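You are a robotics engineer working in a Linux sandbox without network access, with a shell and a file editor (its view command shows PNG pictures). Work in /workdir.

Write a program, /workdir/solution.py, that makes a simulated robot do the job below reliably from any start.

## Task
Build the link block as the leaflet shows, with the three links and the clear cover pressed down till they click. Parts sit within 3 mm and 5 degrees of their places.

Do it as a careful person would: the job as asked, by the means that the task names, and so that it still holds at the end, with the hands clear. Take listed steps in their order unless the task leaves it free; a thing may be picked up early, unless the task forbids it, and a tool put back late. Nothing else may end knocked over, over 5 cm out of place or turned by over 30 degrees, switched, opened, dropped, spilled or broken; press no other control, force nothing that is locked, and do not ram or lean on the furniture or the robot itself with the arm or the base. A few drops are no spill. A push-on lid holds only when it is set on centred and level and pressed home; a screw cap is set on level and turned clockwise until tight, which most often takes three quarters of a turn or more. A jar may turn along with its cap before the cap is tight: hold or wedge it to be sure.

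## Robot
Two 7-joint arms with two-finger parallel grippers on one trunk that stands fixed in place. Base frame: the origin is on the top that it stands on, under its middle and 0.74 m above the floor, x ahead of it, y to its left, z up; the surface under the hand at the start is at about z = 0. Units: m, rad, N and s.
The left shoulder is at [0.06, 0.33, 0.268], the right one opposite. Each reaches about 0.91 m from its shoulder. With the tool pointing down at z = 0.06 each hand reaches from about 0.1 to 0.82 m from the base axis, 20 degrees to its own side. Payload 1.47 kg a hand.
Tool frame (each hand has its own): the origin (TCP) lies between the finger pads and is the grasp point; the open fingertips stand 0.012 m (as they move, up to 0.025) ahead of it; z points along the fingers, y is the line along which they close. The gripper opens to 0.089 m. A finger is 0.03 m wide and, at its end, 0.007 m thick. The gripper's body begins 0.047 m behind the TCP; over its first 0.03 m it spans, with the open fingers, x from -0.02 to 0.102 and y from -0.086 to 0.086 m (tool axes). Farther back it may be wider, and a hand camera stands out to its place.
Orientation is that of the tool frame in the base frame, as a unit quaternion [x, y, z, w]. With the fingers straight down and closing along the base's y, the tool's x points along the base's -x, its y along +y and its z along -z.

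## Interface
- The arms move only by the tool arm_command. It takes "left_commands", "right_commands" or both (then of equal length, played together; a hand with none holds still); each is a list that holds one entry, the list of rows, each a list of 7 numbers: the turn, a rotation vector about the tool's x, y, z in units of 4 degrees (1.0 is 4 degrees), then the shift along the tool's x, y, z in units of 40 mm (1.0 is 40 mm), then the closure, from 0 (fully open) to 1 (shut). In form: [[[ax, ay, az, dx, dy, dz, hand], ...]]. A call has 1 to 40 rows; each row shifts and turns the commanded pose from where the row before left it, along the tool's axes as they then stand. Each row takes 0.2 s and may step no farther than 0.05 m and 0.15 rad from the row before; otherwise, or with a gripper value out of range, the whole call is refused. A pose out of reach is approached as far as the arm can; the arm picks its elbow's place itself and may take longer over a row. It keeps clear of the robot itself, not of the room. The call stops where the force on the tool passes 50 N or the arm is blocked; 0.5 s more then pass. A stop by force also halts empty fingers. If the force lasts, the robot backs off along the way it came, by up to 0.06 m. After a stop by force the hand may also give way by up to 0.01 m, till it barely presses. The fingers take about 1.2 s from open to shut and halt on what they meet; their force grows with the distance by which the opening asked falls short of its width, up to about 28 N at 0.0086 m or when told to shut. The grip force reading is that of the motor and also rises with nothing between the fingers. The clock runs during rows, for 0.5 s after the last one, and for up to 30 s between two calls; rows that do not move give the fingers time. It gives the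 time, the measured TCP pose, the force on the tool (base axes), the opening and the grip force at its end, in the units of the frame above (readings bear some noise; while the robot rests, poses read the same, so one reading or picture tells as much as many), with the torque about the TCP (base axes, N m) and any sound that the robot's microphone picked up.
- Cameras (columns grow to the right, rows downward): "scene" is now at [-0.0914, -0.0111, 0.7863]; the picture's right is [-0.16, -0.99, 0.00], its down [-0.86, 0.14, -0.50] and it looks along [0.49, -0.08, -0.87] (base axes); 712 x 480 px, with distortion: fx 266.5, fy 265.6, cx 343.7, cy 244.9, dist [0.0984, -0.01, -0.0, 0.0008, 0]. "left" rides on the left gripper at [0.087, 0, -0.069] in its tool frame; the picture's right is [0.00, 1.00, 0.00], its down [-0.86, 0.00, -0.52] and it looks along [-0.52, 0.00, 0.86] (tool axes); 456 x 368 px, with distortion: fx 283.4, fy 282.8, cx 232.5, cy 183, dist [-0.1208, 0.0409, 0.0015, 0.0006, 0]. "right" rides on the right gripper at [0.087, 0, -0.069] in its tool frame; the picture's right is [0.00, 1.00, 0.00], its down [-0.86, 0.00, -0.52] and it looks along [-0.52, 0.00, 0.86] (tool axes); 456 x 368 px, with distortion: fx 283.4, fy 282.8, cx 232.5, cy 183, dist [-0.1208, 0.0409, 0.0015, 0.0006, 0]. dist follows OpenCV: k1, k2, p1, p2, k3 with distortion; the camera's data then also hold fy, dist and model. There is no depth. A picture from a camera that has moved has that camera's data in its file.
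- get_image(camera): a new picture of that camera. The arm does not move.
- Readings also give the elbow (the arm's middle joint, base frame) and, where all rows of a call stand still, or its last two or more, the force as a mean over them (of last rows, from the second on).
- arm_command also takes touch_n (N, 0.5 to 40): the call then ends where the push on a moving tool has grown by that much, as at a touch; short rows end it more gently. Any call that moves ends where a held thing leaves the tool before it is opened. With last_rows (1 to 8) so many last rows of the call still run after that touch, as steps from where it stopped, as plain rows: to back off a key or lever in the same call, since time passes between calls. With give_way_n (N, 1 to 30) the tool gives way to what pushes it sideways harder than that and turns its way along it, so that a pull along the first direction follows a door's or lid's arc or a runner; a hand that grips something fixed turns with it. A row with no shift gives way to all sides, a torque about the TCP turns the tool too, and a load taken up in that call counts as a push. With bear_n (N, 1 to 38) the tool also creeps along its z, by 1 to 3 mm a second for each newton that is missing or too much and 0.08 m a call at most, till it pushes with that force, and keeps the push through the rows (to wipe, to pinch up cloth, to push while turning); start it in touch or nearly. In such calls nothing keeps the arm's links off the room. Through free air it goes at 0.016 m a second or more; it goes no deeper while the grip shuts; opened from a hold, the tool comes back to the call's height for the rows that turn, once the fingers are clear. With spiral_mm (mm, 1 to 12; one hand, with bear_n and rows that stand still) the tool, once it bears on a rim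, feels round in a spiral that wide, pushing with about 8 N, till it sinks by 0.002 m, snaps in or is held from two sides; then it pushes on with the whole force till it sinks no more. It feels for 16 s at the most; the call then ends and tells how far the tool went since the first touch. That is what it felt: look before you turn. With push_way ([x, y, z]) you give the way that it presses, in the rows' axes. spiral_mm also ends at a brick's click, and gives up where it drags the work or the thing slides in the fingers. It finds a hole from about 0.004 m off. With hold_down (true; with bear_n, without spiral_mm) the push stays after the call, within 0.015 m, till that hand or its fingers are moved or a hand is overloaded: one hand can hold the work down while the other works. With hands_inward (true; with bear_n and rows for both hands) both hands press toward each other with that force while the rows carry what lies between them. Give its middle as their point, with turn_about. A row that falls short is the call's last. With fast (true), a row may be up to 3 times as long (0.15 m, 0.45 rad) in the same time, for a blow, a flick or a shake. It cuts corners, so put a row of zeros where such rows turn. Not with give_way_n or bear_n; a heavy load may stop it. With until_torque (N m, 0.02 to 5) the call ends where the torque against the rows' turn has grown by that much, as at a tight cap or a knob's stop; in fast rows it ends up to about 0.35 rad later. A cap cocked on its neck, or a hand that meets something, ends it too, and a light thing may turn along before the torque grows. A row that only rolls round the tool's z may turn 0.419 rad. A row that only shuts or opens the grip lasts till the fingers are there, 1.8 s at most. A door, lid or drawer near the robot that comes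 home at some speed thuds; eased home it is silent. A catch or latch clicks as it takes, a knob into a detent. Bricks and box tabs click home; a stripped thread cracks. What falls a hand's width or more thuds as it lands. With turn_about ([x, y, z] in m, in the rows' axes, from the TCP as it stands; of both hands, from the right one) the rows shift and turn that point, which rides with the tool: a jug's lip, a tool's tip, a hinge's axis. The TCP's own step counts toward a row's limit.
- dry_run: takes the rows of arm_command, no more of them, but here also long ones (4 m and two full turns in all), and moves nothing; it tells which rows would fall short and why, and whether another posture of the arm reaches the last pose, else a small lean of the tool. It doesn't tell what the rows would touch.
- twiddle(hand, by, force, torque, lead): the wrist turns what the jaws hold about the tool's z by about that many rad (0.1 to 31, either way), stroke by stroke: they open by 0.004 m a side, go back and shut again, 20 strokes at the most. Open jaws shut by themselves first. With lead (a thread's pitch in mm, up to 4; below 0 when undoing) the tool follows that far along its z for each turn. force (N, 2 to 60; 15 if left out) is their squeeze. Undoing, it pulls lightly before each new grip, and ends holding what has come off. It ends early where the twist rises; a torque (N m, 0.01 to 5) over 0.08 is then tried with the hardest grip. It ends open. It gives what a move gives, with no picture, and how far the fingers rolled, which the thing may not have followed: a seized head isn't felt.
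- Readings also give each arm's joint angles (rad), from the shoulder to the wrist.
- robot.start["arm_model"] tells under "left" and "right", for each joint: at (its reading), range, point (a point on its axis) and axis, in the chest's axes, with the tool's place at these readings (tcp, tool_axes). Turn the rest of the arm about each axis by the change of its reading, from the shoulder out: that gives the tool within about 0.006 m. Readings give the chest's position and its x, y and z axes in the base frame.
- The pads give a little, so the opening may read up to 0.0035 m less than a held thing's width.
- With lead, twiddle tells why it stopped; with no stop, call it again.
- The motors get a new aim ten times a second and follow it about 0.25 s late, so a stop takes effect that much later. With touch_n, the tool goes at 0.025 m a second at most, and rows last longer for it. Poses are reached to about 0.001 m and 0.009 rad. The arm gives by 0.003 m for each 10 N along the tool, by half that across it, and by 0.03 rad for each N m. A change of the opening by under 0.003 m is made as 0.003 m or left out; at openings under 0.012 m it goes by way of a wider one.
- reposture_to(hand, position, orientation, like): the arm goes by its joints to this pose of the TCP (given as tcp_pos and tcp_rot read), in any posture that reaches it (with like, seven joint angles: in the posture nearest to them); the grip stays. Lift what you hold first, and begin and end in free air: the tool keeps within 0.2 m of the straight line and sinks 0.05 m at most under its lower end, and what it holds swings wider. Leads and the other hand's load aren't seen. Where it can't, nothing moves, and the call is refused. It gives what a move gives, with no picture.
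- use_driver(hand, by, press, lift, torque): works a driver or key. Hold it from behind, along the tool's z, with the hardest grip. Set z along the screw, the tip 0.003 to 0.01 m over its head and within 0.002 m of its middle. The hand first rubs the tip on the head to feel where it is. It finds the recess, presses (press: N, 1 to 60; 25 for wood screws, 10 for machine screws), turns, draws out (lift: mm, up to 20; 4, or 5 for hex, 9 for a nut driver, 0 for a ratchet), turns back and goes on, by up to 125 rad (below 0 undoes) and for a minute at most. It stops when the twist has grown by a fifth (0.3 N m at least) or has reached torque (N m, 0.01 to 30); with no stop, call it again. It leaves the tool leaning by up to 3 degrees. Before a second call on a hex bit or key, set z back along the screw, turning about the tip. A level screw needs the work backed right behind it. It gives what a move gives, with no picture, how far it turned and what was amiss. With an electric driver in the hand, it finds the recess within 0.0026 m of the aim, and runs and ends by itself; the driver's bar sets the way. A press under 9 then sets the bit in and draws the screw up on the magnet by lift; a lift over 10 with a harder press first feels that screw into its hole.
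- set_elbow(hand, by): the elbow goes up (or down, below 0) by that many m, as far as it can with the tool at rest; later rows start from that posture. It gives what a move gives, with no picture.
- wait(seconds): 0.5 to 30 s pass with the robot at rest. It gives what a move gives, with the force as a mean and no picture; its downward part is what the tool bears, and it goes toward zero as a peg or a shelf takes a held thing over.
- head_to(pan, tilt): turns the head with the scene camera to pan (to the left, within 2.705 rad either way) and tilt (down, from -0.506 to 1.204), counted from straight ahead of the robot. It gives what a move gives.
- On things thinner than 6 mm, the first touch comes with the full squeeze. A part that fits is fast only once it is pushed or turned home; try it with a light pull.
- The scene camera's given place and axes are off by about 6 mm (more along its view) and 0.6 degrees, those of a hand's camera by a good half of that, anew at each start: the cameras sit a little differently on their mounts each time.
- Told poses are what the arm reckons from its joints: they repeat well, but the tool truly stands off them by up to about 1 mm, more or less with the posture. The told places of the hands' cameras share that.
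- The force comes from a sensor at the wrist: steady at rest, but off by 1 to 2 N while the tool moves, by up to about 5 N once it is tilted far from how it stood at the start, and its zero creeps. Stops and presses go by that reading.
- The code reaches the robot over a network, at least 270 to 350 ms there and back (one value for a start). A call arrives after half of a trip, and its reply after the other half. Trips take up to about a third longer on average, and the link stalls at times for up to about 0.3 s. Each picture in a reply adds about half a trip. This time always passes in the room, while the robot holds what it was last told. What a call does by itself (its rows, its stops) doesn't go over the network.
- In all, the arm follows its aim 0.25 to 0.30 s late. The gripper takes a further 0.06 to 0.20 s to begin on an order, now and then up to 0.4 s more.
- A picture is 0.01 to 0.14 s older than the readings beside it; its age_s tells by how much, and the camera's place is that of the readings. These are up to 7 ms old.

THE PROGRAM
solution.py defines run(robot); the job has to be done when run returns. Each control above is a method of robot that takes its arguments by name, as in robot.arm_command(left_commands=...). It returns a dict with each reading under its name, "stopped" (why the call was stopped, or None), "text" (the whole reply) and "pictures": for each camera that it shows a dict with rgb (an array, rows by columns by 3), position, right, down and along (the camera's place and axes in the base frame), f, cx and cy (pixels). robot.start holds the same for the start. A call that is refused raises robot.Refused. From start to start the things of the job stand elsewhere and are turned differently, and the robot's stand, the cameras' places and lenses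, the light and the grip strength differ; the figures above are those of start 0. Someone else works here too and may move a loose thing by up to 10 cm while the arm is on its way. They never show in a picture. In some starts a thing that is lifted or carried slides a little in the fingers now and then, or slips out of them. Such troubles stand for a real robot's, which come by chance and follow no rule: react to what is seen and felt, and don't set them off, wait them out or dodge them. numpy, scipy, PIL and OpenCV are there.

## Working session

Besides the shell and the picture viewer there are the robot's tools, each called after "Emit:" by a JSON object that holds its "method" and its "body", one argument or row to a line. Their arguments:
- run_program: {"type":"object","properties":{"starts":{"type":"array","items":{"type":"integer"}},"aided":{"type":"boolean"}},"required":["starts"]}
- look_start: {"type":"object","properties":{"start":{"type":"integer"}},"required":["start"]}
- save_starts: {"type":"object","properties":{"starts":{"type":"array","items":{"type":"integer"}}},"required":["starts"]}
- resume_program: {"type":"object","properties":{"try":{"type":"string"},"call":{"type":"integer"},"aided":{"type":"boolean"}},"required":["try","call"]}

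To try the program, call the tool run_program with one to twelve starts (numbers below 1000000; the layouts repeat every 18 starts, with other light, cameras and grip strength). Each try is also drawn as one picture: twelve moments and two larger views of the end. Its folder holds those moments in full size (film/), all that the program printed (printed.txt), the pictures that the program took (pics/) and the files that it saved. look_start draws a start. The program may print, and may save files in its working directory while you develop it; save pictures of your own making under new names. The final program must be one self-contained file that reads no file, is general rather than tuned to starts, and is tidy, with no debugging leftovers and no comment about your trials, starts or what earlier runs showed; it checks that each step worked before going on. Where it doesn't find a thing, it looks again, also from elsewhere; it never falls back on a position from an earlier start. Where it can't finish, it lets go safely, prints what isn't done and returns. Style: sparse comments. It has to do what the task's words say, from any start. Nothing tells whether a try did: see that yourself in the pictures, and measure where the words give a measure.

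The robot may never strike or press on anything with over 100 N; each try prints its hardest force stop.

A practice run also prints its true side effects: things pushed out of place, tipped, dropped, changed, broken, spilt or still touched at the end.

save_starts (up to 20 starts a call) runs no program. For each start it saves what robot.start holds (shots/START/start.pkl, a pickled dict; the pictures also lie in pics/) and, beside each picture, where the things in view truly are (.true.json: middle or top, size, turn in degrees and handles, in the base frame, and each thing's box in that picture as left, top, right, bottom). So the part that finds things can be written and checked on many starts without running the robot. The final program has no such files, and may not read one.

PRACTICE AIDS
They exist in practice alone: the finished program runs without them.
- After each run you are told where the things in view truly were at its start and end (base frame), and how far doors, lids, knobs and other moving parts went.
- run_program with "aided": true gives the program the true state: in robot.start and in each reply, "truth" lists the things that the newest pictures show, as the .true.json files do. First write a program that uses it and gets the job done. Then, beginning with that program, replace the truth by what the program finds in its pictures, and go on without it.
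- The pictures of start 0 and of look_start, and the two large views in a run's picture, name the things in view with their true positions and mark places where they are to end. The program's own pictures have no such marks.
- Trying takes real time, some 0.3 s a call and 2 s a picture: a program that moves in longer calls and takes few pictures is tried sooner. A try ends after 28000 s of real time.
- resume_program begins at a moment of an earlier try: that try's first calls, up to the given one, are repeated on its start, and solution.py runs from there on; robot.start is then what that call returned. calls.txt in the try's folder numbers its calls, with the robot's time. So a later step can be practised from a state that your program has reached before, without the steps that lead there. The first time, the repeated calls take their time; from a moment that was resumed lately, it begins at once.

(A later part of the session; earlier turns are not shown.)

```bash
cd /workdir; cat dev/p2_vision.py dev/p3_find.py
```

```text
# ---------------------------------------------------------------- the things

class Kind:
    """What one sort of thing looks like: convex solids, and marks drawn on upward faces."""

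    def __init__(self, name, solids, step, marks=(), clear=False):
        self.name, self.solids, self.clear = name, solids, clear
        self.corners = np.vstack([solid.corners for solid in solids])
        self.low, self.high = self.corners.min(0), self.corners.max(0)
        self.middle = (self.low + self.high) / 2
        self.radius = np.linalg.norm(self.high - self.middle)
        plain = len(solids) == 1 and len(solids[0].planes) == 6
        self.block = (solids[0] if plain else box(*zip(self.low / MM, self.high / MM))).planes
        spans = [np.linspace(a, b, math.ceil((b - a) / 0.022) + 1) for a, b in zip(self.low, self.high)]
        self.filling = np.array([(*point, 0.002) for point in itertools.product(*spans)])
        edges = [edge for solid in solids for edge in solid.edges]
        for mark in marks:
            mark = np.array(mark) * MM
            edges += [(a, b, UP, -UP) for a, b in zip(mark, np.roll(mark, 1, 0))]
        samples = []
        for a, b, first, second in edges:
            count = max(1, round(np.linalg.norm(b - a) / MM / step))
            samples += [(a + (b - a) * (i + 0.5) / count, unit(b - a), first, second) for i in range(count)]
        self.points, self.tangents, self.first, self.second = np.array(samples).transpose(1, 0, 2)
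        self.sharp = (self.first * self.second).sum(1) < 0.85


def prong(side):
    outline = ((1.6, 36), (8.2, 36), (8.2, 50), (6.3, 50), (1.6, 45.3))
    return Solid([(x, side * y, z) for x in (-6, 6) for y, z in outline], "gold")


def cylinder(radius, bottom, top, colour):
    return Solid(ring(0, 0, bottom, radius) + ring(0, 0, top, radius), colour)


HOLES = [(x, y) for y in (22, -22) for x in (-52, 0, 52)]
TERMINAL = Kind("terminal", [cylinder(7, 0.4, 34, "gold"), box(7, 8.2, (34, 36), "gold"), prong(1), prong(-1)], 1.8)
LINK = Kind("link", [box(1.5, 31, (0, 20), "copper"), box(6.8, 21.8, (18.2, 35.8), "red")], 1.6)
BARRIER = Kind("barrier", [box(2, 34, (0, 74), "blue")], 1.4)
KNOB = Kind("knob", [cylinder(13.3, 91.5, 104.3, "dark")], 4, clear=True)
COVER = Kind("cover", [box(83.1, 43.1, (0, 84)), *KNOB.solids], 4, clear=True)
BASE = Kind("base", [box(97.4, 51.6, (0, 8.5), "white"), box(80, 40, (8.5, 28), "brown")], 4,
            [ring(x, y, 28, 7.87, 12) for x, y in HOLES] + [rectangle(x, 0, 28, 2.25, 34.6) for x in (-26, 26)])
BOARD = Kind("board", [box(130, 100, (0, 18), "dark")], 8)
LEAFLET = Kind("leaflet", [Solid(rectangle(0, 0, 0, 210, 97) + rectangle(0, 0, 265, 210, 2), "white")], 12)
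PILLAR = Kind("pillar", [Solid(ring(0, 0, 0, 64, 12) + ring(0, 0, 260, 60, 12), "white")], 50)


class Thing:
    def __init__(self, kind, pose):
        self.kind, self.pose = kind, pose

    @property
    def middle(self):
        return apply(self.pose, self.kind.middle)

    @property
    def block(self):
        return moved_planes(self.pose, self.kind.block)

    @property
    def corners(self):
        return apply(self.pose, self.kind.corners)

    def bodies(self):
        """The planes of its opaque solids."""
        return [moved_planes(self.pose, solid.planes) for solid in self.kind.solids if solid.colour]


def hidden(eye, points, bodies, margin):
    """Which points lie behind or inside convex bodies that are grown by the margin."""
    out = np.zeros(len(points), bool)
    for planes in bodies:
        distance = planes[:, :3] @ eye + planes[:, 3] - margin
        rate = (points - eye) @ planes[:, :3].T
        at = -distance / np.where(abs(rate) < 1e-12, 1e-12, rate)
        out |= np.where(rate < 0, at, 0).max(1) < np.where(rate < 0, 1, at).min(1).clip(max=1)
    return out


# ---------------------------------------------------------------- pictures

def finger_solids(width):
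    half, tip = width / 2 / MM, fingertip(width) / MM
    solids = []
    for side in (-1, 1):
        pad = [(x, half + y, tip - z) for x in (-15, 15) for y in (0, 7) for z in (0, 42)]
        back = [(x, half + y, tip - z) for x in (-8, 8) for y in (7, 12.5) for z in (7, 42)]
        lever = [(x, y, z) for x in (-18, 18)
                 for y, z in ((half + 1, tip - 42), (half + 19, tip - 36), (46 + 0.9 * half, tip - 72), (62, -75),
                              (6, -50))]
        solids += [Solid(np.array(corners) * (1, side, 1)) for corners in (pad, back, lever)]
    return solids


def sample(image, pixels):
    pixels = pixels.astype(np.float32)
    return cv2.remap(image, pixels[..., 0], pixels[..., 1], cv2.INTER_LINEAR)


def ramp(value, zero, one):
    return np.clip((value - zero) / (one - zero), 0, 1)


def colour_maps(rgb):
    """How much each pixel looks like each colour, with the green mat as the reference."""
    level = np.log(rgb + 8)
    red, blue, light = level[..., 0] - level[..., 1], level[..., 2] - level[..., 1], level.max(2)
    mat = (red < -0.1) & (blue < -0.04) & (blue > -0.35) & (light > 4)
    if mat.mean() < 0.03:
        red, blue, light = red + 0.16, blue + 0.19, light - 4.85
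    else:
        red, blue, light = (channel - np.median(channel[mat]) for channel in (red, blue, light))
    warmth = red + 0.45 * blue
    white = ramp(np.hypot(red - 0.21, blue - 0.08), 0.2, 0.12) * ramp(light, 0, 0.25)
    glare = white * ramp(light, 0.3, 0.5)
    return {
        "gold": np.maximum(ramp(blue, -0.03, -0.18) * ramp(red, 0.08, 0.16) * ramp(warmth, 0.48, 0.36), 0.5 * glare),
        "red": ramp(red, 0.5, 0.66) * ramp(blue, -0.18, -0.08),
        "copper": np.maximum(ramp(warmth, 0.22, 0.38) * ramp(blue, 0.02, -0.08), 0.8 * glare),
        "blue": ramp(blue, 0.24, 0.36),
        "brown": ramp(red, 0.22, 0.29) * ramp(red, 0.72, 0.6) * ramp(blue, -0.15, -0.05),
        "dark": ramp(np.hypot(red - 0.17, blue - 0.15), 0.13, 0.08) * ramp(light, 0.15, -0.05),
        "white": white}


class View:
    """One picture of a hand's camera."""

    def __init__(self, picture, arm):
        self.arm, self.tool = arm, arm.pose
        self.told = shift(*picture["position"])
        self.told[:3, :3] = Rotation.from_matrix(
            np.array([picture[axis] for axis in ("right", "down", "along")]).T).as_matrix()
        self.focal = np.array([picture["f"], picture.get("fy", picture["f"])])
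        self.centre = np.array([picture["cx"], picture["cy"]])
        self.distortion = [*picture.get("dist", ()), 0, 0, 0, 0, 0][:5]
        self.rgb = cv2.GaussianBlur(np.asarray(picture["rgb"], np.float32), (0, 0), 0.6)
        self.colours = colour_maps(self.rgb)
        self.size = np.array(self.rgb.shape[1::-1])
        self.hand = finger_solids(arm.width)
        self.fingers = [moved_planes(arm.pose, solid.planes) for solid in self.hand]
        if gap(arm.pose, arm.other.pose)[0] < 0.25:
            self.fingers += [moved_planes(arm.other.pose, solid.planes) for solid in finger_solids(arm.other.width)]

    @property
    def pose(self):
        return self.told @ self.arm.camera_fix

    def project(self, points):
        local = apply(inverse(self.pose), points)
        depth = np.maximum(local[..., 2], 1e-6)
        x, y = local[..., 0] / depth, local[..., 1] / depth
        k1, k2, p1, p2, k3 = self.distortion
        r2 = np.minimum(x * x + y * y, 2.0)
        scale = 1 + r2 * (k1 + r2 * (k2 + r2 * k3))
        bent = np.stack([x * scale + 2 * p1 * x * y + p2 * (r2 + 2 * x * x),
                         y * scale + p1 * (r2 + 2 * y * y) + 2 * p2 * x * y], -1)
        return np.where(r2[..., None] < 2, bent * self.focal + self.centre, -999.0)

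    def inside(self, pixels, border=0):
        return ((pixels > border) & (pixels < self.size - 1 - border)).all(-1)

    def sight(self, things):
        """A mask of the pixels that neither the fingers, nor a yellow cloth, nor the things cover."""
        yellow = (self.colours["gold"] > 0.6).astype(np.uint8)
        blobs = ndimage.label(yellow)[0]
        wide = cv2.distanceTransform(yellow, cv2.DIST_L2, 3) > 0.017 * self.focal[0] / self.told[2, 3]
        mask = (~np.isin(blobs, blobs[wide])).astype(np.float32)
        shapes = [(self.tool, solid) for solid in self.hand]
        shapes += [(thing.pose, solid) for thing in things for solid in thing.kind.solids if solid.colour]
        for pose, solid in shapes:
            ends = np.array([edge[:2] for edge in solid.edges])
            pixels = self.project(apply(pose, np.linspace(ends[:, 0], ends[:, 1], 24).reshape(-1, 3)))
            pixels = pixels[pixels[:, 0] > -999]
            if len(pixels) > 2:
                cv2.fillConvexPoly(mask, cv2.convexHull(pixels.round().astype(np.int32)), 0)
        return cv2.erode(mask, np.ones((5, 5)))

    def edges(self, thing, bodies, reach):
        """Points on the thing's visible edges, their pixel rates, and the picture's edges across each."""
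        kind, eye = thing.kind, self.pose[:3, 3]
        sight = unit(apply(inverse(thing.pose), eye) - kind.points)
        first, second = (kind.first * sight).sum(1), (kind.second * sight).sum(1)
        facing = np.minimum(first, second) > 0.12
        if kind.clear:
            facing |= (np.maximum(first, second) < -0.12) & (kind.points[:, 2] < 0.09)
        use = np.flatnonzero((first * second < 0) | kind.sharp & facing)
        points = apply(thing.pose, kind.points[use])
        pixels = self.project(points)
        keep = self.inside(pixels, reach + 2)
        keep[keep] = ~(hidden(eye, points[keep], thing.bodies(), -0.2 * MM)
                       | hidden(eye, points[keep], bodies, MM) | hidden(eye, points[keep], self.fingers, 1.5 * MM))
        points, pixels, use = points[keep], pixels[keep], use[keep]
        steps = np.arange(-reach - 1, reach + 1.1, 0.5)
        if not len(points):
            return points, points, *np.zeros((2, 0, len(steps) - 4))
        rates = (self.project(points[:, None] + 1e-5 * np.eye(3)) - pixels[:, None]) / 1e-5
        along = unit(np.einsum("nij,ni->nj", rates, kind.tangents[use] @ thing.pose[:3, :3].T))
        across = along[:, ::-1] * (1, -1)
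        rays = pixels[:, None] + steps[:, None] * across[:, None]
        profile = sum(sample(self.rgb, rays + side * along[:, None]) for side in (-1.2, 0, 1.2)) / 3
        slope = np.linalg.norm(profile[:, 2:] - profile[:, :-2], axis=2)
        before, middle, after = slope[:, :-2], slope[:, 1:-1], slope[:, 2:]
        peak = (middle > before) & (middle >= after)
        offsets = steps[2:-2] + 0.25 * (before - after) / np.where(peak, before + after - 2 * middle, np.inf)
        faint = (1.5 + 0.012 * profile[:, 2:-2].mean(2)) * (1 if kind.clear else 2.5)
        strength = peak * middle ** 2 / (middle ** 2 + faint ** 2) * np.sqrt(middle / (middle.max(1, keepdims=True) + 1e-6))
        return points, np.einsum("nij,nj->ni", rates, across), offsets, strength


def bodies_near(thing, things):
    return [planes for other in things if other is not thing
            and np.linalg.norm(other.middle - thing.middle) < other.kind.radius + thing.kind.radius + 0.1
            for planes in other.bodies()]


def support(thing, views, others=()):
    """The share of the thing's edge points that meet an edge in the pictures, and their number."""
    bodies = bodies_near(thing, others)
    found = [view.edges(thing, bodies, 2) for view in views]
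    hits = np.concatenate([(strength * np.exp(-0.5 * (offsets / 0.8) ** 2)).max(1, initial=0)
                           for *_, offsets, strength in found])
    return hits.sum() / (len(hits) + 1), len(hits)


def refine(things, views, spread, reaches=(4, 2, 1.5), others=(), axes=np.eye(3), lens=None):
    """Fits things to the pictures' edges. Spread (mm, degrees) tells how far each may move along and about the axes;
    lens tells the same for the views' camera."""
    spreads = np.array([spread] * len(things) + [lens or [0] * 6], float) * np.repeat([MM, math.pi / 180], 3)
    free = np.flatnonzero(spreads)
    stiffness = np.diag(spreads.ravel()[free] ** -2.0)
    total = np.zeros(len(free))
    for reach in reaches:
        rows, offsets, strengths = [], [], []
        for index, thing in enumerate(things):
            bodies = bodies_near(thing, [*things, *others])
            for view in views:
                points, rates, offset, strength = view.edges(thing, bodies, math.ceil(reach + 1))
                row = np.zeros((len(points), *spreads.shape))
                row[:, index] = np.hstack([rates @ axes, np.cross(points - thing.middle, rates) @ axes])
                camera = view.pose
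                row[:, -1] = -np.hstack([rates @ camera[:3, :3], np.cross(points - camera[:3, 3], rates) @ camera[:3, :3]])
                rows.append(row.reshape(len(points), spreads.size)[:, free])
                offsets.append(offset)
                strengths.append(strength)
        rows, offsets, strengths = np.vstack(rows), np.vstack(offsets), np.vstack(strengths)
        step = np.zeros(len(free))
        for width in np.geomspace(0.7, 0.35, 10) * reach:
            weights = strengths * np.exp(-0.5 * ((offsets - (rows @ step)[:, None]) / width) ** 2)
            weights /= weights.sum(1, keepdims=True) + 0.15
            normal = rows.T @ (rows * weights.sum(1)[:, None]) / 4 + stiffness
            step = np.linalg.solve(normal, rows.T @ (weights * offsets).sum(1) / 4 - stiffness @ total)
        total += step
        steps = np.zeros(spreads.shape)
        steps.flat[free] = step
        for thing, move in zip(things, steps):
            middle = thing.middle
            thing.pose = shift(*middle + axes @ move[:3]) @ spin(axes @ move[3:]) @ shift(*-middle) @ thing.pose
        if lens:
            views[0].arm.camera_fix = views[0].arm.camera_fix @ shift(*steps[-1, :3]) @ spin(steps[-1, 3:])


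# ---------------------------------------------------------------- finding things

TABLE = (0.04, -0.66), (0.66, 0.56)


def cloud(xs, ys, zs):
    spans = [span if isinstance(span, tuple) else sorted({-span, span}) for span in (xs, ys, zs)]
    return list(itertools.product(*spans))


# Where each sort of thing has a colour (weights above 0) and where it has not.
TEMPLATES = {
    TERMINAL: [("gold", 0.5, cloud(3, 3, (6, 16, 27))), ("gold", 0.5, cloud(4, 5, (38, 46))),
               ("gold", -0.5, ring(0, 0, 10, 16, 6) + ring(0, 0, 42, 17, 6))],
    LINK: [("red", 0.85, cloud(3.5, (-18, -6, 6, 18), (22, 32))), ("copper", 0.25, cloud(0, (-27, -9, 9, 27), (4, 14))),
           ("red", -0.6, cloud(13, 10, (27,)) + cloud(0, 28, (30,)) + cloud(0, 10, (11, 43)))],
    BARRIER: [("blue", 1.0, cloud(0, (-30, -10, 10, 30), (20, 45, 70))),
              ("blue", -0.5, cloud(8, 20, (72,)) + cloud(0, 41, (30, 66)) + cloud(0, 20, (82,)))],
    BASE: [("brown", 0.6, cloud((-73, -38, -13, 13, 38, 73), (-34, 0, 34), (28,))),
           ("white", 0.4, cloud(90, (-25, 0, 25), (8,)) + cloud((-60, -20, 20, 60), 47, (8,))),
           ("brown", -0.5, cloud(88, (-25, 0, 25), (28,)) + cloud((-60, -20, 20, 60), 48, (28,)))],
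    BOARD: [("dark", 1.0, cloud(124, (-80, -30, 30, 80), (18,)) + cloud((-110, -55, 0, 55, 110), (-94, 0, 94), (18,))),
            ("dark", -0.8, cloud(138, (-80, -30, 30, 80), (12,)) + cloud((-110, -55, 0, 55, 110), 108, (12,)))],
    LEAFLET: [("white", 1.0, cloud((-200, -100, 0, 100, 200), (-94,), (8,)) + cloud((-200, 0, 200), (-80,), (48,))),
              ("white", -0.8, cloud((-200, -100, 0, 100, 200), (-108,), (0,)) + cloud(222, (-90, -80), (32,)))],
    COVER: [("lengthwise", 0.6, cloud((-72, -48, -24, 0, 24, 48, 72), 43, (0, 84))),
            ("crosswise", 0.4, cloud(83, (-33, -11, 11, 33), (0, 84))),
            ("upward", 0.4, cloud(83, 43, (10, 31, 53, 74)))]}

# The ways in which each can rest: its tilt, how far it is sunk into a board, and the turn after which it looks alike.
RESTS = {
    TERMINAL: [(turn("x", 0), 0, 15), (turn("x", 0), 14, 15), (turn("y", 90), 0, 360), (turn("x", 180), 0, 15)],
    LINK: [(turn("y", 0), 0, 180), (turn("y", 0), 14, 180), (turn("y", 90), 0, 360), (turn("y", 180), 0, 180)],
    BARRIER: [(turn("y", 0), 14, 180), (turn("y", 0), 0, 180), (turn("y", 90), 0, 180)],
    COVER: [(turn("x", 90), 0, 180), (turn("x", 0), 0, 180), (turn("y", 90), 0, 180), (turn("x", 169), 0, 360),
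            (turn("x", 79), 0, 360), (turn("y", 10) @ turn("x", 90), 0, 360)]}

SURE = {TERMINAL: 0.9, LINK: 0.85, BARRIER: 1.0, COVER: 1.15, BASE: 0.35, BOARD: 0.45, LEAFLET: 0.35}


class Scan:
    """What all views show on level slices over the table."""

    def __init__(self, views, cell, border, known):
        self.views, self.cell, self.border = views, cell, math.ceil(border / cell) + 1
        spans = [np.arange(low - self.border * cell, high + self.border * cell, cell) for low, high in zip(*TABLE)]
        self.grid = np.stack(np.meshgrid(*spans, indexing="ij"), -1)
        self.places = self.cut(self.grid)
        self.masks = [view.sight(known) for view in views]
        self.slices = {}

    def cut(self, image, i=0, j=0):
        return image[self.border + i:image.shape[0] - self.border + i, self.border + j:image.shape[1] - self.border + j]

    def slice(self, colour, level):
        """The mean of a colour over the views; with no colour, the edges' direction as a doubled angle."""
        if (colour, level) not in self.slices:
            points = np.dstack([self.grid, np.full(self.grid.shape[:2], level * self.cell)])
            total, count = 0, 0.3 if colour else 1.0
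            for view, mask in zip(self.views, self.masks):
                pixels = view.project(points)
                seen = sample(mask, pixels)
                if colour:
                    total = total + seen * sample(view.colours[colour], pixels)
                else:
                    seen = cv2.erode(seen, np.ones((3, 3)))
                    image = sample(view.rgb, pixels)
                    slope = cv2.Sobel(image, -1, 0, 1) + 1j * cv2.Sobel(image, -1, 1, 0)
                    total = total - seen * (slope ** 2).sum(2) / ((abs(slope) ** 2).sum(2) + 1200)
                count = count + seen
            self.slices[colour, level] = total / count
        return self.slices[colour, level]

    def score(self, template, pose):
        total = np.zeros(self.places.shape[:2], np.float32)
        for colour, weight, points in template:
            factor = weight / len(points)
            if colour in DIRECTIONS:
                x, y, z = pose[:3, DIRECTIONS.index(colour)]
                if abs(z) > 0.5:
                    continue
                colour, factor = None, factor * complex(x, -y) ** 2
            cells = np.round(apply(pose, np.array(points) * MM) / self.cell).astype(int)
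            total += (factor * sum(self.cut(self.slice(colour, k), i, j) for i, j, k in cells)).real
        return total


DIRECTIONS = "lengthwise", "crosswise", "upward"


def ground_levels(places, known):
    """The heights that a thing may rest on, each with the places where it is found."""
    levels = {0: np.ones(places.shape[:2], bool)}
    for thing in known:
        if thing.kind in (BOARD, BASE):
            local = abs((places - thing.pose[:2, 3]) @ thing.pose[:2, :2]) - thing.kind.high[:2]
            top = round(thing.kind.high[2] / MM)
            levels[0] &= local.max(-1) > -0.01
            levels[top] = levels.get(top, False) | (local.max(-1) < 0.008)
    return levels


def guesses(kind, views, known, count):
    """Rough poses from the template, the best first."""
    cell = float(np.clip(kind.radius / 14, 0.003, 0.006 if kind is not COVER else 0.0035))
    scan = Scan(views, cell, kind.radius + 0.025, [thing for thing in known if thing.kind is not BOARD])
    found = []
    for tilt, sunk, span in RESTS.get(kind, [(np.eye(4), 0, 360 if kind is LEAFLET else 180)]):
        rest = tilt @ shift(*-kind.middle)
        rest = raised(rest, -apply(rest, kind.corners)[:, 2].min())
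        yaws = np.linspace(0, span, math.ceil(math.radians(span) * kind.radius / cell / 1.5), endpoint=False)
        for level, allowed in ground_levels(scan.places, known if kind in RESTS else []).items():
            if sunk and level != 18 or level and kind is COVER and span > 180 or not allowed.any():
                continue
            poses = [flat(0, 0, (level - sunk) * MM, yaw) @ rest for yaw in yaws]
            scores = np.array([scan.score(TEMPLATES[kind], pose) for pose in poses]) * allowed
            best = scores.max(0)
            peaks = (best == ndimage.maximum_filter(best, int(0.8 * kind.radius / cell))) & (best > 0.05)
            found += [(best[i, j], shift(*scan.places[i, j]) @ poses[scores[:, i, j].argmax()])
                      for i, j in np.argwhere(peaks)]
    found.sort(key=lambda entry: -entry[0])
    return found[:count]


def colour_match(thing, views, others=()):
    """How well the colours at the thing's place fit its template."""
    bodies, total = bodies_near(thing, others), 0.0
    for colour, weight, points in TEMPLATES[thing.kind]:
        points, values = apply(thing.pose, np.array(points) * MM), []
        for view in views:
            pixels = view.project(points)
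            seen = view.inside(pixels) & ~hidden(view.pose[:3, 3], points, bodies + view.fingers, MM)
            values += list(sample(view.colours[colour], pixels[None])[0][seen])
        total += weight * sum(values) / (len(values) + 0.1 * len(points))
    return total


def turned(pose, point, rotation):
    return pose @ shift(*point) @ rotation @ shift(*-np.array(point))


def variants(kind, pose):
    """The poses that the template cannot tell from this one."""
    if kind is TERMINAL and abs(pose[2, 2]) > 0.7:
        return [pose @ turn("z", angle) for angle in range(0, 180, 30)]
    if kind is TERMINAL:
        return [turned(pose, kind.middle, turn("x", flip) @ turn("z", angle)) for flip in (0, 180) for angle in (0, 90)]
    if kind is COVER:
        ends = (0, 90, 180, 270) if abs(pose[2, 0]) < 0.7 else (0, 180)
        return [turned(pose, (0, 0, 0.0425), turn("x", angle)) for angle in ends]
    return [pose]


def quality(thing, views, others=()):
    if thing.kind is COVER:
        return 1.6 * support(thing, views, others)[0] + 0.8 * support(Thing(KNOB, thing.pose), views, others)[0]
    return support(thing, views, others)[0] + colour_match(thing, views, others)


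def settle(kind, pose, views, others):
    """The best fit near a rough pose; it leans only where that clearly fits better."""
    fits = []
    for variant in variants(kind, pose):
        thing = Thing(kind, variant)
        refine([thing], views, (6, 6, 6, 4, 4, 6) if kind is COVER else (5, 5, 0, 0, 0, 15), (5, 3, 1.5), others)
        fits.append((quality(thing, views, others), thing))
    score, thing = max(fits, key=lambda fit: fit[0])
    if len(views) > 2 and kind in RESTS:
        leaning = Thing(kind, thing.pose)
        refine([leaning], views, (4, 4, 4, 8, 8, 8), (4, 3, 1.5), others)
        bonus = quality(leaning, views, others) - (0.0 if kind is COVER else 0.08)
        if bonus > score:
            return bonus, leaning
    return score, thing


def overlap(first, second):
    """Whether two things would take up the same room."""
    def core(thing):
        return apply(thing.pose, thing.kind.middle + 0.5 * (thing.kind.corners - thing.kind.middle))
    return any((core(a) @ b.block[:, :3].T + b.block[:, 3]).max(1).min() < 0 for a, b in ((first, second), (second, first)))


def find(kind, views, known, count, hints=()):
    """Up to count parts of a kind, the surest first; hints are further poses to try."""
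    poses = [pose for _, pose in guesses(kind, views, known, 3 + 5 * count)]
    fits = [settle(kind, pose, views, known) for pose in [*poses, *hints]]
    found = []
    for score, thing in sorted(fits, key=lambda fit: -fit[0]):
        thing.score = score  # DEV
        if score > SURE[kind] and not any(overlap(thing, other) for other in found):
            found.append(thing)
    return found[:count]


def find_large(kind, views, known, count):
    found = []
    for score, pose in guesses(kind, views, known, 3 * count):
        thing = Thing(kind, pose)
        thing.score = score  # DEV
        if score > SURE[kind] and not any(overlap(thing, other) for other in found):
            found.append(thing)
    return found[:count]


def label_contrast(base, views):
    """How much more the base's -y side shows the pale label than its +y side."""
    total = 0.0
    for view, side in itertools.product(views, (-1, 1)):
        eye = view.pose[:3, 3]
        if side * unit(apply(inverse(base.pose), eye) - (0, side * 0.04, 0.017))[1] < 0.25:
            continue
        spots = np.array([-70, -62, -54, 54, 62, 70, *range(-36, 37, 8)])
        points = apply(base.pose, np.array([(x, side * 40, 17) for x in spots]) * MM)
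        pixels = view.project(points)
        seen = view.inside(pixels, 2) & ~hidden(eye, points, view.fingers, MM)
        label, plain = seen & (abs(spots) < 42), seen & (abs(spots) > 42)
        if label.sum() > 4 and plain.sum() > 2:
            light = np.log(sample(view.rgb, pixels[None])[0][:, 1] + 8)
            total -= side * (np.median(light[label]) - np.median(light[plain]) - 0.15)
    return total
```

```bash
cd /workdir; cat dev/p4_arm.py
```

```text
# ---------------------------------------------------------------- arms

FULL_WIDTH = 0.0888
FOOT_RADIUS = 0.077
CAMERA_MOUNT = shift(0.087, 0, -0.069) @ turn("y", -31.2) @ turn("z", 90)


def fingertip(width):
    return math.sqrt(0.055 ** 2 - (width / 2 - 0.0092) ** 2) - 0.0295


def hand_spheres(width):
    """Spheres (x, y, z, radius) that fill the gripper; the fingers come first."""
    half, tip = width / 2 / MM, fingertip(width) / MM
    one_side = [(x, half + 3.5, tip - z, 3.7) for x in (-11.7, -4, 4, 11.7) for z in (3.3, 11, 19, 28, 37)]
    one_side += [(x, half + 9, tip - z, 4) for x in (-4.5, 4.5) for z in (11, 20, 30)]
    one_side += [(x, half + 11, tip - 46, 9) for x in (-6, 6)]
    one_side += [(0, half + 24, tip - 58, 10), (0, 46 + 0.6 * half, tip - 70 - 0.15 * half, 13)]
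    one_side += [(0, 35, -67, 23), (0, 26, -100, 31)]
    middle = [(0, 0, -68, 23), (0, 0, -100, 33), (0, 0, -140, 44), (-42, 0, -96, 20), (-42, 0, -116, 20),
              (87, 0, -76, 22), (58, 0, -100, 13)]
    return np.array([(x, side * y, z, r) for x, y, z, r in one_side for side in (-1, 1)] + middle) * MM


def clearance(spheres, blocks, floor=0.0):
    """Least room between spheres (..., n, 4) and convex blocks (k, 6, 4) or the floor."""
    room = spheres[..., 2] - floor
    if len(blocks):
        outside = spheres[..., :3] @ blocks[..., :3].reshape(-1, 3).T + blocks[..., 3].ravel()
        room = np.minimum(room, outside.reshape(*room.shape, -1, 6).max(-1).min(-1))
    return (room - spheres[..., 3]).min(-1)


def carried(poses, spheres):
    poses = np.asarray(poses)
    centres = spheres[:, :3] @ poses[:, :3, :3].transpose(0, 2, 1) + poses[:, None, :3, 3]
    return np.concatenate([centres, np.broadcast_to(spheres[:, 3:], (*centres.shape[:2], 1))], -1)


def sphere_gap(first, second):
    distance = np.linalg.norm(first[..., None, :3] - second[:, :3], axis=-1)
    return (distance - first[..., None, 3] - second[:, 3]).min((-1, -2))


def line(start, end, step=0.045, degrees=8.0, long_way=False):
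    """Poses from start to end; the tool rolls about its own axis while that axis swings."""
    relative = inverse(start) @ end
    axis = np.cross(UP, relative[:3, 2])
    swing = unit(axis) * math.atan2(np.linalg.norm(axis), relative[2, 2])
    roll = heading((spin(-swing) @ relative)[:3, 0])
    if long_way:
        roll -= math.copysign(360, roll)
    way = end[:3, 3] - start[:3, 3]
    sweep = math.hypot(roll, math.degrees(np.linalg.norm(swing)))
    count = max(1, math.ceil(np.linalg.norm(way) / step), math.ceil(sweep / degrees))
    return [shift(*way * t) @ start @ spin(swing * t) @ turn("z", roll * t) for t in np.arange(1, count + 1) / count]


def polyline(poses, **options):
    return [pose for a, b in zip(poses, poses[1:]) for pose in line(a, b, **options)]


def between(first, second):
    return np.linspace(first, second, max(6, int(abs(second - first).max() / 0.06)))


class Arm:
    """One arm: its kinematics, its readings and its plain moves."""

    def __init__(self, robot, name):
        self.robot, self.name = robot, name
        start = robot.start
        model = start["arm_model"][name]
        chest = shift(*start["chest position"])
        chest[:3, :3] = np.array(start["chest axes"]).T
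        self.zero, self.limits = np.array(model["at"]), np.array(model["range"])
        self.points = apply(chest, model["point"])
        self.axes = unit(np.array(model["axis"]) @ chest[:3, :3].T)
        self.twists = np.zeros((7, 4, 4))
        self.twists[:, :3, :3] = np.cross(np.eye(3), self.axes[:, None])
        self.twists[:, :3, 3] = np.cross(self.points, self.axes)
        self.rest = shift(*model["tcp"])
        self.rest[:3, :3] = Rotation.from_matrix(np.array(model["tool_axes"]).T).as_matrix()
        self.rest = chest @ self.rest
        self.foot = self.points[0, :2]
        self.side = math.copysign(1, self.foot[1])
        self.camera_fix = np.eye(4)
        self.other = None
        self.calibrated = False
        self.held = self.grip = None
        self.misses = 0
        self.refused = []
        self.closure = 0.0
        self.heard = ""
        self.read(start)
        self.aim = self.pose
        self.parking = 0.3, 0.57 * self.side, 0.32
        self.parked = self.postures(pointing_down(self.parking))[0]

    def read(self, reply):
        name = self.name
        self.pose = shift(*reply[name + "_tcp_pos"])
        self.pose[:3, :3] = Rotation.from_quat(reply[name + "_tcp_rot"]).as_matrix()
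        self.joints = np.array(reply[name + "_joint angles"])
        self.width = reply[name + "_gripper_width"]
        self.force = np.array(reply[name + "_ft_force"])
        self.torque = np.array(reply[name + "_ft_torque"])

    def chain(self, joints):
        """Tool poses, joint points and joint axes for many postures."""
        angles = (np.atleast_2d(joints) - self.zero)[..., None, None]
        links = np.eye(4) + np.sin(angles) * self.twists + (1 - np.cos(angles)) * (self.twists @ self.twists)
        for i in range(1, 7):
            links[:, i] = links[:, i - 1] @ links[:, i]
        points = (links[..., :3, :3] @ self.points[..., None])[..., 0] + links[..., :3, 3]
        axes = (links[..., :3, :3] @ self.axes[..., None])[..., 0]
        return links[:, 6] @ self.rest, points, axes

    def solve(self, goal, joints, rounds):
        """Moves postures to the goal by least joint motion, as the arm itself does."""
        joints = np.array(joints, float, ndmin=2)
        for left in range(rounds, -1, -1):
            tools, points, axes = self.chain(joints)
            error = np.hstack([goal[:3, 3] - tools[:, :3, 3], rotvec(goal @ tools.transpose(0, 2, 1))])
            reached = abs(error).max(1) < 5e-4
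            if reached.all() or not left:
                return joints, reached
            jacobian = np.concatenate([np.cross(axes, tools[:, None, :3, 3] - points), axes], 2)
            square = jacobian.transpose(0, 2, 1) @ jacobian + 2e-5 * np.eye(6)
            step = (jacobian @ np.linalg.solve(square, error[..., None]))[..., 0]
            joints += step * np.minimum(1, 0.5 / np.maximum(abs(step).max(1, keepdims=True), 1e-9))

    def trace(self, joints, poses):
        """Postures along a path of rows, or None if the arm cannot follow it freely."""
        out = [joints]
        for pose in poses:
            joints, reached = self.solve(pose, joints, 4)
            if not reached[0] or self.slack(joints[0]) < 0.04 or abs(joints[0] - out[-1]).max() > 0.5:
                return None
            out.append(joints[0])
        return np.array(out)

    def slack(self, joints):
        return np.minimum(joints - self.limits[:, 0], self.limits[:, 1] - joints).min(-1)

    def strain(self, joints):
        """How poor postures are: a low elbow, a joint near its end, a straight elbow or wrist."""
        joints = np.atleast_2d(joints)
        elbow = self.chain(joints)[1][:, 3, 2]
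        return (8 * np.maximum(0, 0.48 - elbow) + 5 * np.maximum(0, 0.25 - self.slack(joints))
                + 3 * np.maximum(0, 0.9 - joints[:, 3]) + 2 * np.maximum(0, 0.3 - abs(joints[:, 5]))
                + 1.5 * (abs(joints[:, 4]) > 2))

    def postures(self, goal):
        """Postures that reach the goal, the best first."""
        bearing = math.radians(heading(goal[:2, 3] - self.foot)) * self.axes[0, 2]
        seeds = [(bearing - 0.8 * twist, -0.4, twist, 2.3, roll, bend, 0)
                 for twist in (-0.9, -0.4, 0, 0.4, 0.9) for roll, bend in ((0, 1), (1.4, 1), (-1.4, 1), (2.7, -0.8),
                                                                          (-2.7, -0.8))]
        joints, reached = self.solve(goal, seeds, 18)
        joints[:, 0::2] = wrap(joints[:, 0::2], 2 * math.pi)
        joints = joints[reached & (self.slack(joints) > 0.06)]
        if not len(joints):
            return joints
        cost = self.strain(joints) + 0.3 * abs(joints[:, 2]) + 0.1 * abs(joints[:, 0])
        return joints[np.argsort(cost)]

    def body(self, joints, width):
        """Spheres of the arm's links and of its hand."""
        tools, points, _ = self.chain(joints)
        shoulder, elbow, wrist, flange = (points[:, i] for i in (1, 3, 4, 6))
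        centres = [0.5 * (shoulder + elbow), elbow, 0.7 * elbow + 0.3 * wrist, 0.35 * elbow + 0.65 * wrist, wrist,
                   flange - 0.09 * tools[:, :3, 2], flange - 0.035 * tools[:, :3, 2]]
        radii = np.tile([[0.1], [0.105], [0.085], [0.075], [0.07], [0.055], [0.05]], (len(tools), 1, 1))
        return np.concatenate([np.stack(centres, 1), radii], -1), carried(tools, hand_spheres(width))

    def trunk_room(self, spheres):
        """Room between spheres and both arms' feet and the camera mast."""
        rooms = []
        for centre, radius, top in ((self.foot, FOOT_RADIUS, 0.3), (self.other.foot, FOOT_RADIUS, 0.3),
                                    ((-0.03, 0.0), 0.075, 0.8)):
            beside = np.linalg.norm(spheres[..., :2] - centre, axis=-1)
            rooms.append(np.hypot(beside, np.maximum(0, spheres[..., 2] - top)) - radius - spheres[..., 3])
        return np.min(rooms, 0).min(-1)

    def fits(self, joints, blocks, margin, width=None, other=None):
        """Whether all postures keep the arm and its load clear; other is the second arm's posture."""
        links, hand = self.body(joints, self.width if width is None else width)
        if self.trunk_room(hand).min() < 0 or self.trunk_room(links[:, 4:]).min() < -0.02:
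            return False
        if clearance(links, blocks).min() < 0.01 or clearance(hand, blocks).min() < margin:
            return False
        if other is not None:
            their_links, their_hand = (part[0] for part in self.other.body(other, self.other.width))
            if min(sphere_gap(links, np.vstack([their_links, their_hand])).min(),
                   sphere_gap(hand, their_links).min(), sphere_gap(hand, their_hand).min()) < 0.008:
                return False
        return True

    def send(self, poses, **options):
        """Plays rows through the poses and returns the last reply."""
        for first in range(0, len(poses), 40):
            rows = []
            for pose in poses[first:first + 40]:
                step = inverse(self.aim) @ pose
                rows.append([*map(float, np.degrees(rotvec(step)) / 4), *map(float, step[:3, 3] / 0.04),
                             self.closure])
                self.aim = pose
            reply = self.robot.arm_command(**{self.name + "_commands": [rows]}, **options)
            self.take_in(reply, bool(options))
            if reply["stopped"]:
                break
        return reply

    def take_in(self, reply, pressed=False):
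        self.read(reply)
        self.other.read(reply)
        self.heard += str(reply.get("heard") or "")
        distance, angle = gap(self.aim, self.pose)
        if pressed or reply["stopped"] or distance > 2 * MM or angle > 1.2:
            self.aim = self.pose

    def follow(self, poses):
        reply = self.send(poses)
        if not reply["stopped"] and 2 * MM < gap(poses[-1], self.pose)[0] < 0.03:
            reply = self.send(line(self.aim, poses[-1]))
        if reply["stopped"] or gap(poses[-1], self.pose)[0] > 0.012:
            raise Trouble(f"the {self.name} hand did not get where it should: {reply['stopped']}")

    def move(self, *poses, step=0.045):
        self.follow(polyline([self.aim, *poses], step=step))

    def repose(self, joints, goal=None):
        goal = self.chain(joints)[0][0] if goal is None else goal
        try:
            reply = self.robot.reposture_to(
                hand=self.name, position=goal[:3, 3].tolist(), like=joints.tolist(),
                orientation=Rotation.from_matrix(goal[:3, :3]).as_quat().tolist())
        except self.robot.Refused as refusal:
            note('REFUSED', self.joints.round(2).tolist(), joints.round(2).tolist())  # DEV
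            self.refused += [self.joints, joints]
            return False
        self.aim = goal
        self.take_in(reply)
        if reply["stopped"]:
            raise Trouble(f"the {self.name} arm was stopped: {reply['stopped']}")
        return True

    def set_width(self, width):
        self.closure = float(np.clip(1 - width / FULL_WIDTH, 0, 1))
        return self.send([self.aim])

    def feel(self, goal, newtons):
        """Goes straight to the goal from where the tool really is; tells whether it met something."""
        self.aim = self.pose
        return bool(self.send(line(self.aim, goal, step=0.005), touch_n=newtons)["stopped"])

    def press(self, newtons, rows=5, **options):
        """Bears straight down."""
        return self.send([self.aim] * rows, bear_n=newtons, push_way=(-self.aim[2, :3]).tolist(), **options)

    def look(self):
        return View(self.robot.get_image(camera=self.name)["pictures"][self.name], self)

    # Travel

    def passable(self, joints, blocks):
        if not self.fits(joints, blocks, 0.008, other=self.other.joints):
            return False
        if not self.held:
            return True
        load = carried(self.chain(joints)[0] @ self.held.pose, self.held.kind.filling)
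        return clearance(load, blocks).min() > 0.008 and self.trunk_room(load).min() > -0.006

    def goes_on(self, joints, goal, onward, strain=9.0):
        trace = self.trace(joints, polyline([goal, *onward]))
        return (trace is not None and self.strain(trace).max() < strain
                and self.fits(trace, np.zeros((0, 6, 4)), -1.0))

    def effort(self, poses, blocks, width, alone=True):
        """The strain of following the poses in a good posture; infinite if there is none."""
        for joints in self.postures(poses[0])[:5]:
            trace = self.trace(joints, polyline(poses))
            if trace is not None and self.fits(trace, blocks, -1.0, width, self.other.parked if alone else None):
                return self.strain(trace).max()
        return math.inf

    def row_way(self, goal, onward, blocks):
        """A path of rows to the goal that is clear and ends in a good posture."""
        low = max(self.aim[2, 3], goal[2, 3])
        for height in (None, low, low + 0.04, low + 0.1):
            ends = [pose if height is None else raised(pose, height - pose[2, 3]) for pose in (self.aim, goal)]
            for long_way in (False, True):
                poses = line(*ends, long_way=long_way)
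                if ends[0][2, 3] > self.aim[2, 3] + MM:
                    poses = line(self.aim, ends[0]) + poses
                if ends[1][2, 3] > goal[2, 3] + MM:
                    poses += line(ends[1], goal)
                trace = self.trace(self.joints, poses) if len(poses) < 40 else None
                if trace is None:
                    continue
                limit = max(0.5, self.strain(self.joints)[0] + 0.1) if len(poses) < 8 else 0.5
                if (self.strain(trace[-1])[0] < limit and abs(trace[-1][[0, 2]]).max() < 2.2
                        and self.passable(trace[1:], blocks) and self.goes_on(trace[-1], goal, onward, limit + 0.5)):
                    return poses
        return None

    def swing_ok(self, first, second, blocks):
        """Whether the straight way in joint space is clear and stays near the tool's straight line."""
        if any(min(abs(first - joints).max(), abs(second - joints).max()) < 0.03 for joints in self.refused):
            return False
        joints = between(first, second)
        places = self.chain(joints)[0][:, :3, 3]
        straight = np.linspace(places[0], places[-1], len(places))
        return (np.linalg.norm(places - straight, axis=1).max() < 0.17
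                and places[:, 2].min() > min(places[0, 2], places[-1, 2]) - 0.04
                and self.passable(joints[1:], blocks))

    def lifted(self, joints, blocks):
        """Clear steps up and toward the middle of the arm's range, each with the posture that it leads to."""
        pose = self.chain(joints)[0][0]
        outward = backed(pose, 0.15)[:2, 3] - self.foot
        pull = unit(outward) * (np.clip(np.linalg.norm(outward), 0.28, 0.38) - np.linalg.norm(outward))
        high = max(0.12, 0.34 - pose[2, 3])
        options = [([], joints)]
        for steps in ([(0, 0, 0.06)], [(*pull, 0.03)], [(0, 0, 0.06), (*pull, 0.09)], [(0, 0, 0.11), (*pull, high)]):
            trace = self.trace(joints, polyline([pose] + [shift(*step) @ pose for step in steps]))
            if trace is not None and self.passable(trace[1:], blocks):
                options.append(([shift(*step) for step in steps], trace[-1]))
        return options

    def swing(self, goal, target, blocks):
        """Goes to the target posture: rows out, joint moves across, rows in. False if there is no way."""
        def routes(first, last):
            mean = (first + last) / 2
            high = np.array([mean[0] + 0.8 * mean[2], -0.42, 0, 2.05, 0, 1.45, mean[6]])
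            return [first, last], [first, mean, last], [first, high, last]

        ends = self.lifted(target, blocks)
        for _ in range(5):
            starts = self.lifted(self.joints, blocks)
            pairs = sorted(itertools.product(range(len(starts)), range(len(ends))), key=sum)
            ways = ((starts[i][0], stops, ends[j][0]) for i, j in pairs for stops in routes(starts[i][1], ends[j][1]))
            for out, stops, into in ways:
                if all(self.swing_ok(a, b, blocks) for a, b in zip(stops, stops[1:])):
                    break
            else:
                return False
            if out:
                self.move(*[step @ self.aim for step in out])
            poses = [step @ goal for step in into[::-1]] + [goal]
            if all(self.repose(joints) for joints in stops[1:-1]) and self.repose(stops[-1], poses[0]):
                if into:
                    self.move(*poses[1:])
                return True
        return False

    def travel(self, goal, blocks, onward=(), posture=None):
        """Goes through free air to the goal, in a posture from which the onward poses can be followed."""
        self.refused = []
        if posture is None:
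            poses = self.row_way(goal, onward, blocks)
            if poses:
                return self.follow(poses)
            postures = self.postures(goal)
            cost = 0.4 * np.arange(len(postures)) ** 0.5 + 0.3 * abs(postures - self.joints).max(1, initial=0)
            postures = postures[np.argsort(cost + self.strain(postures))][:12] if len(postures) else []
        else:
            postures = [posture]
        for target in postures:
            if self.goes_on(target, goal, onward) and self.passable(target, blocks) and self.swing(goal, target, blocks):
                return
        raise NoWay(f"the {self.name} hand finds no clear way")
```

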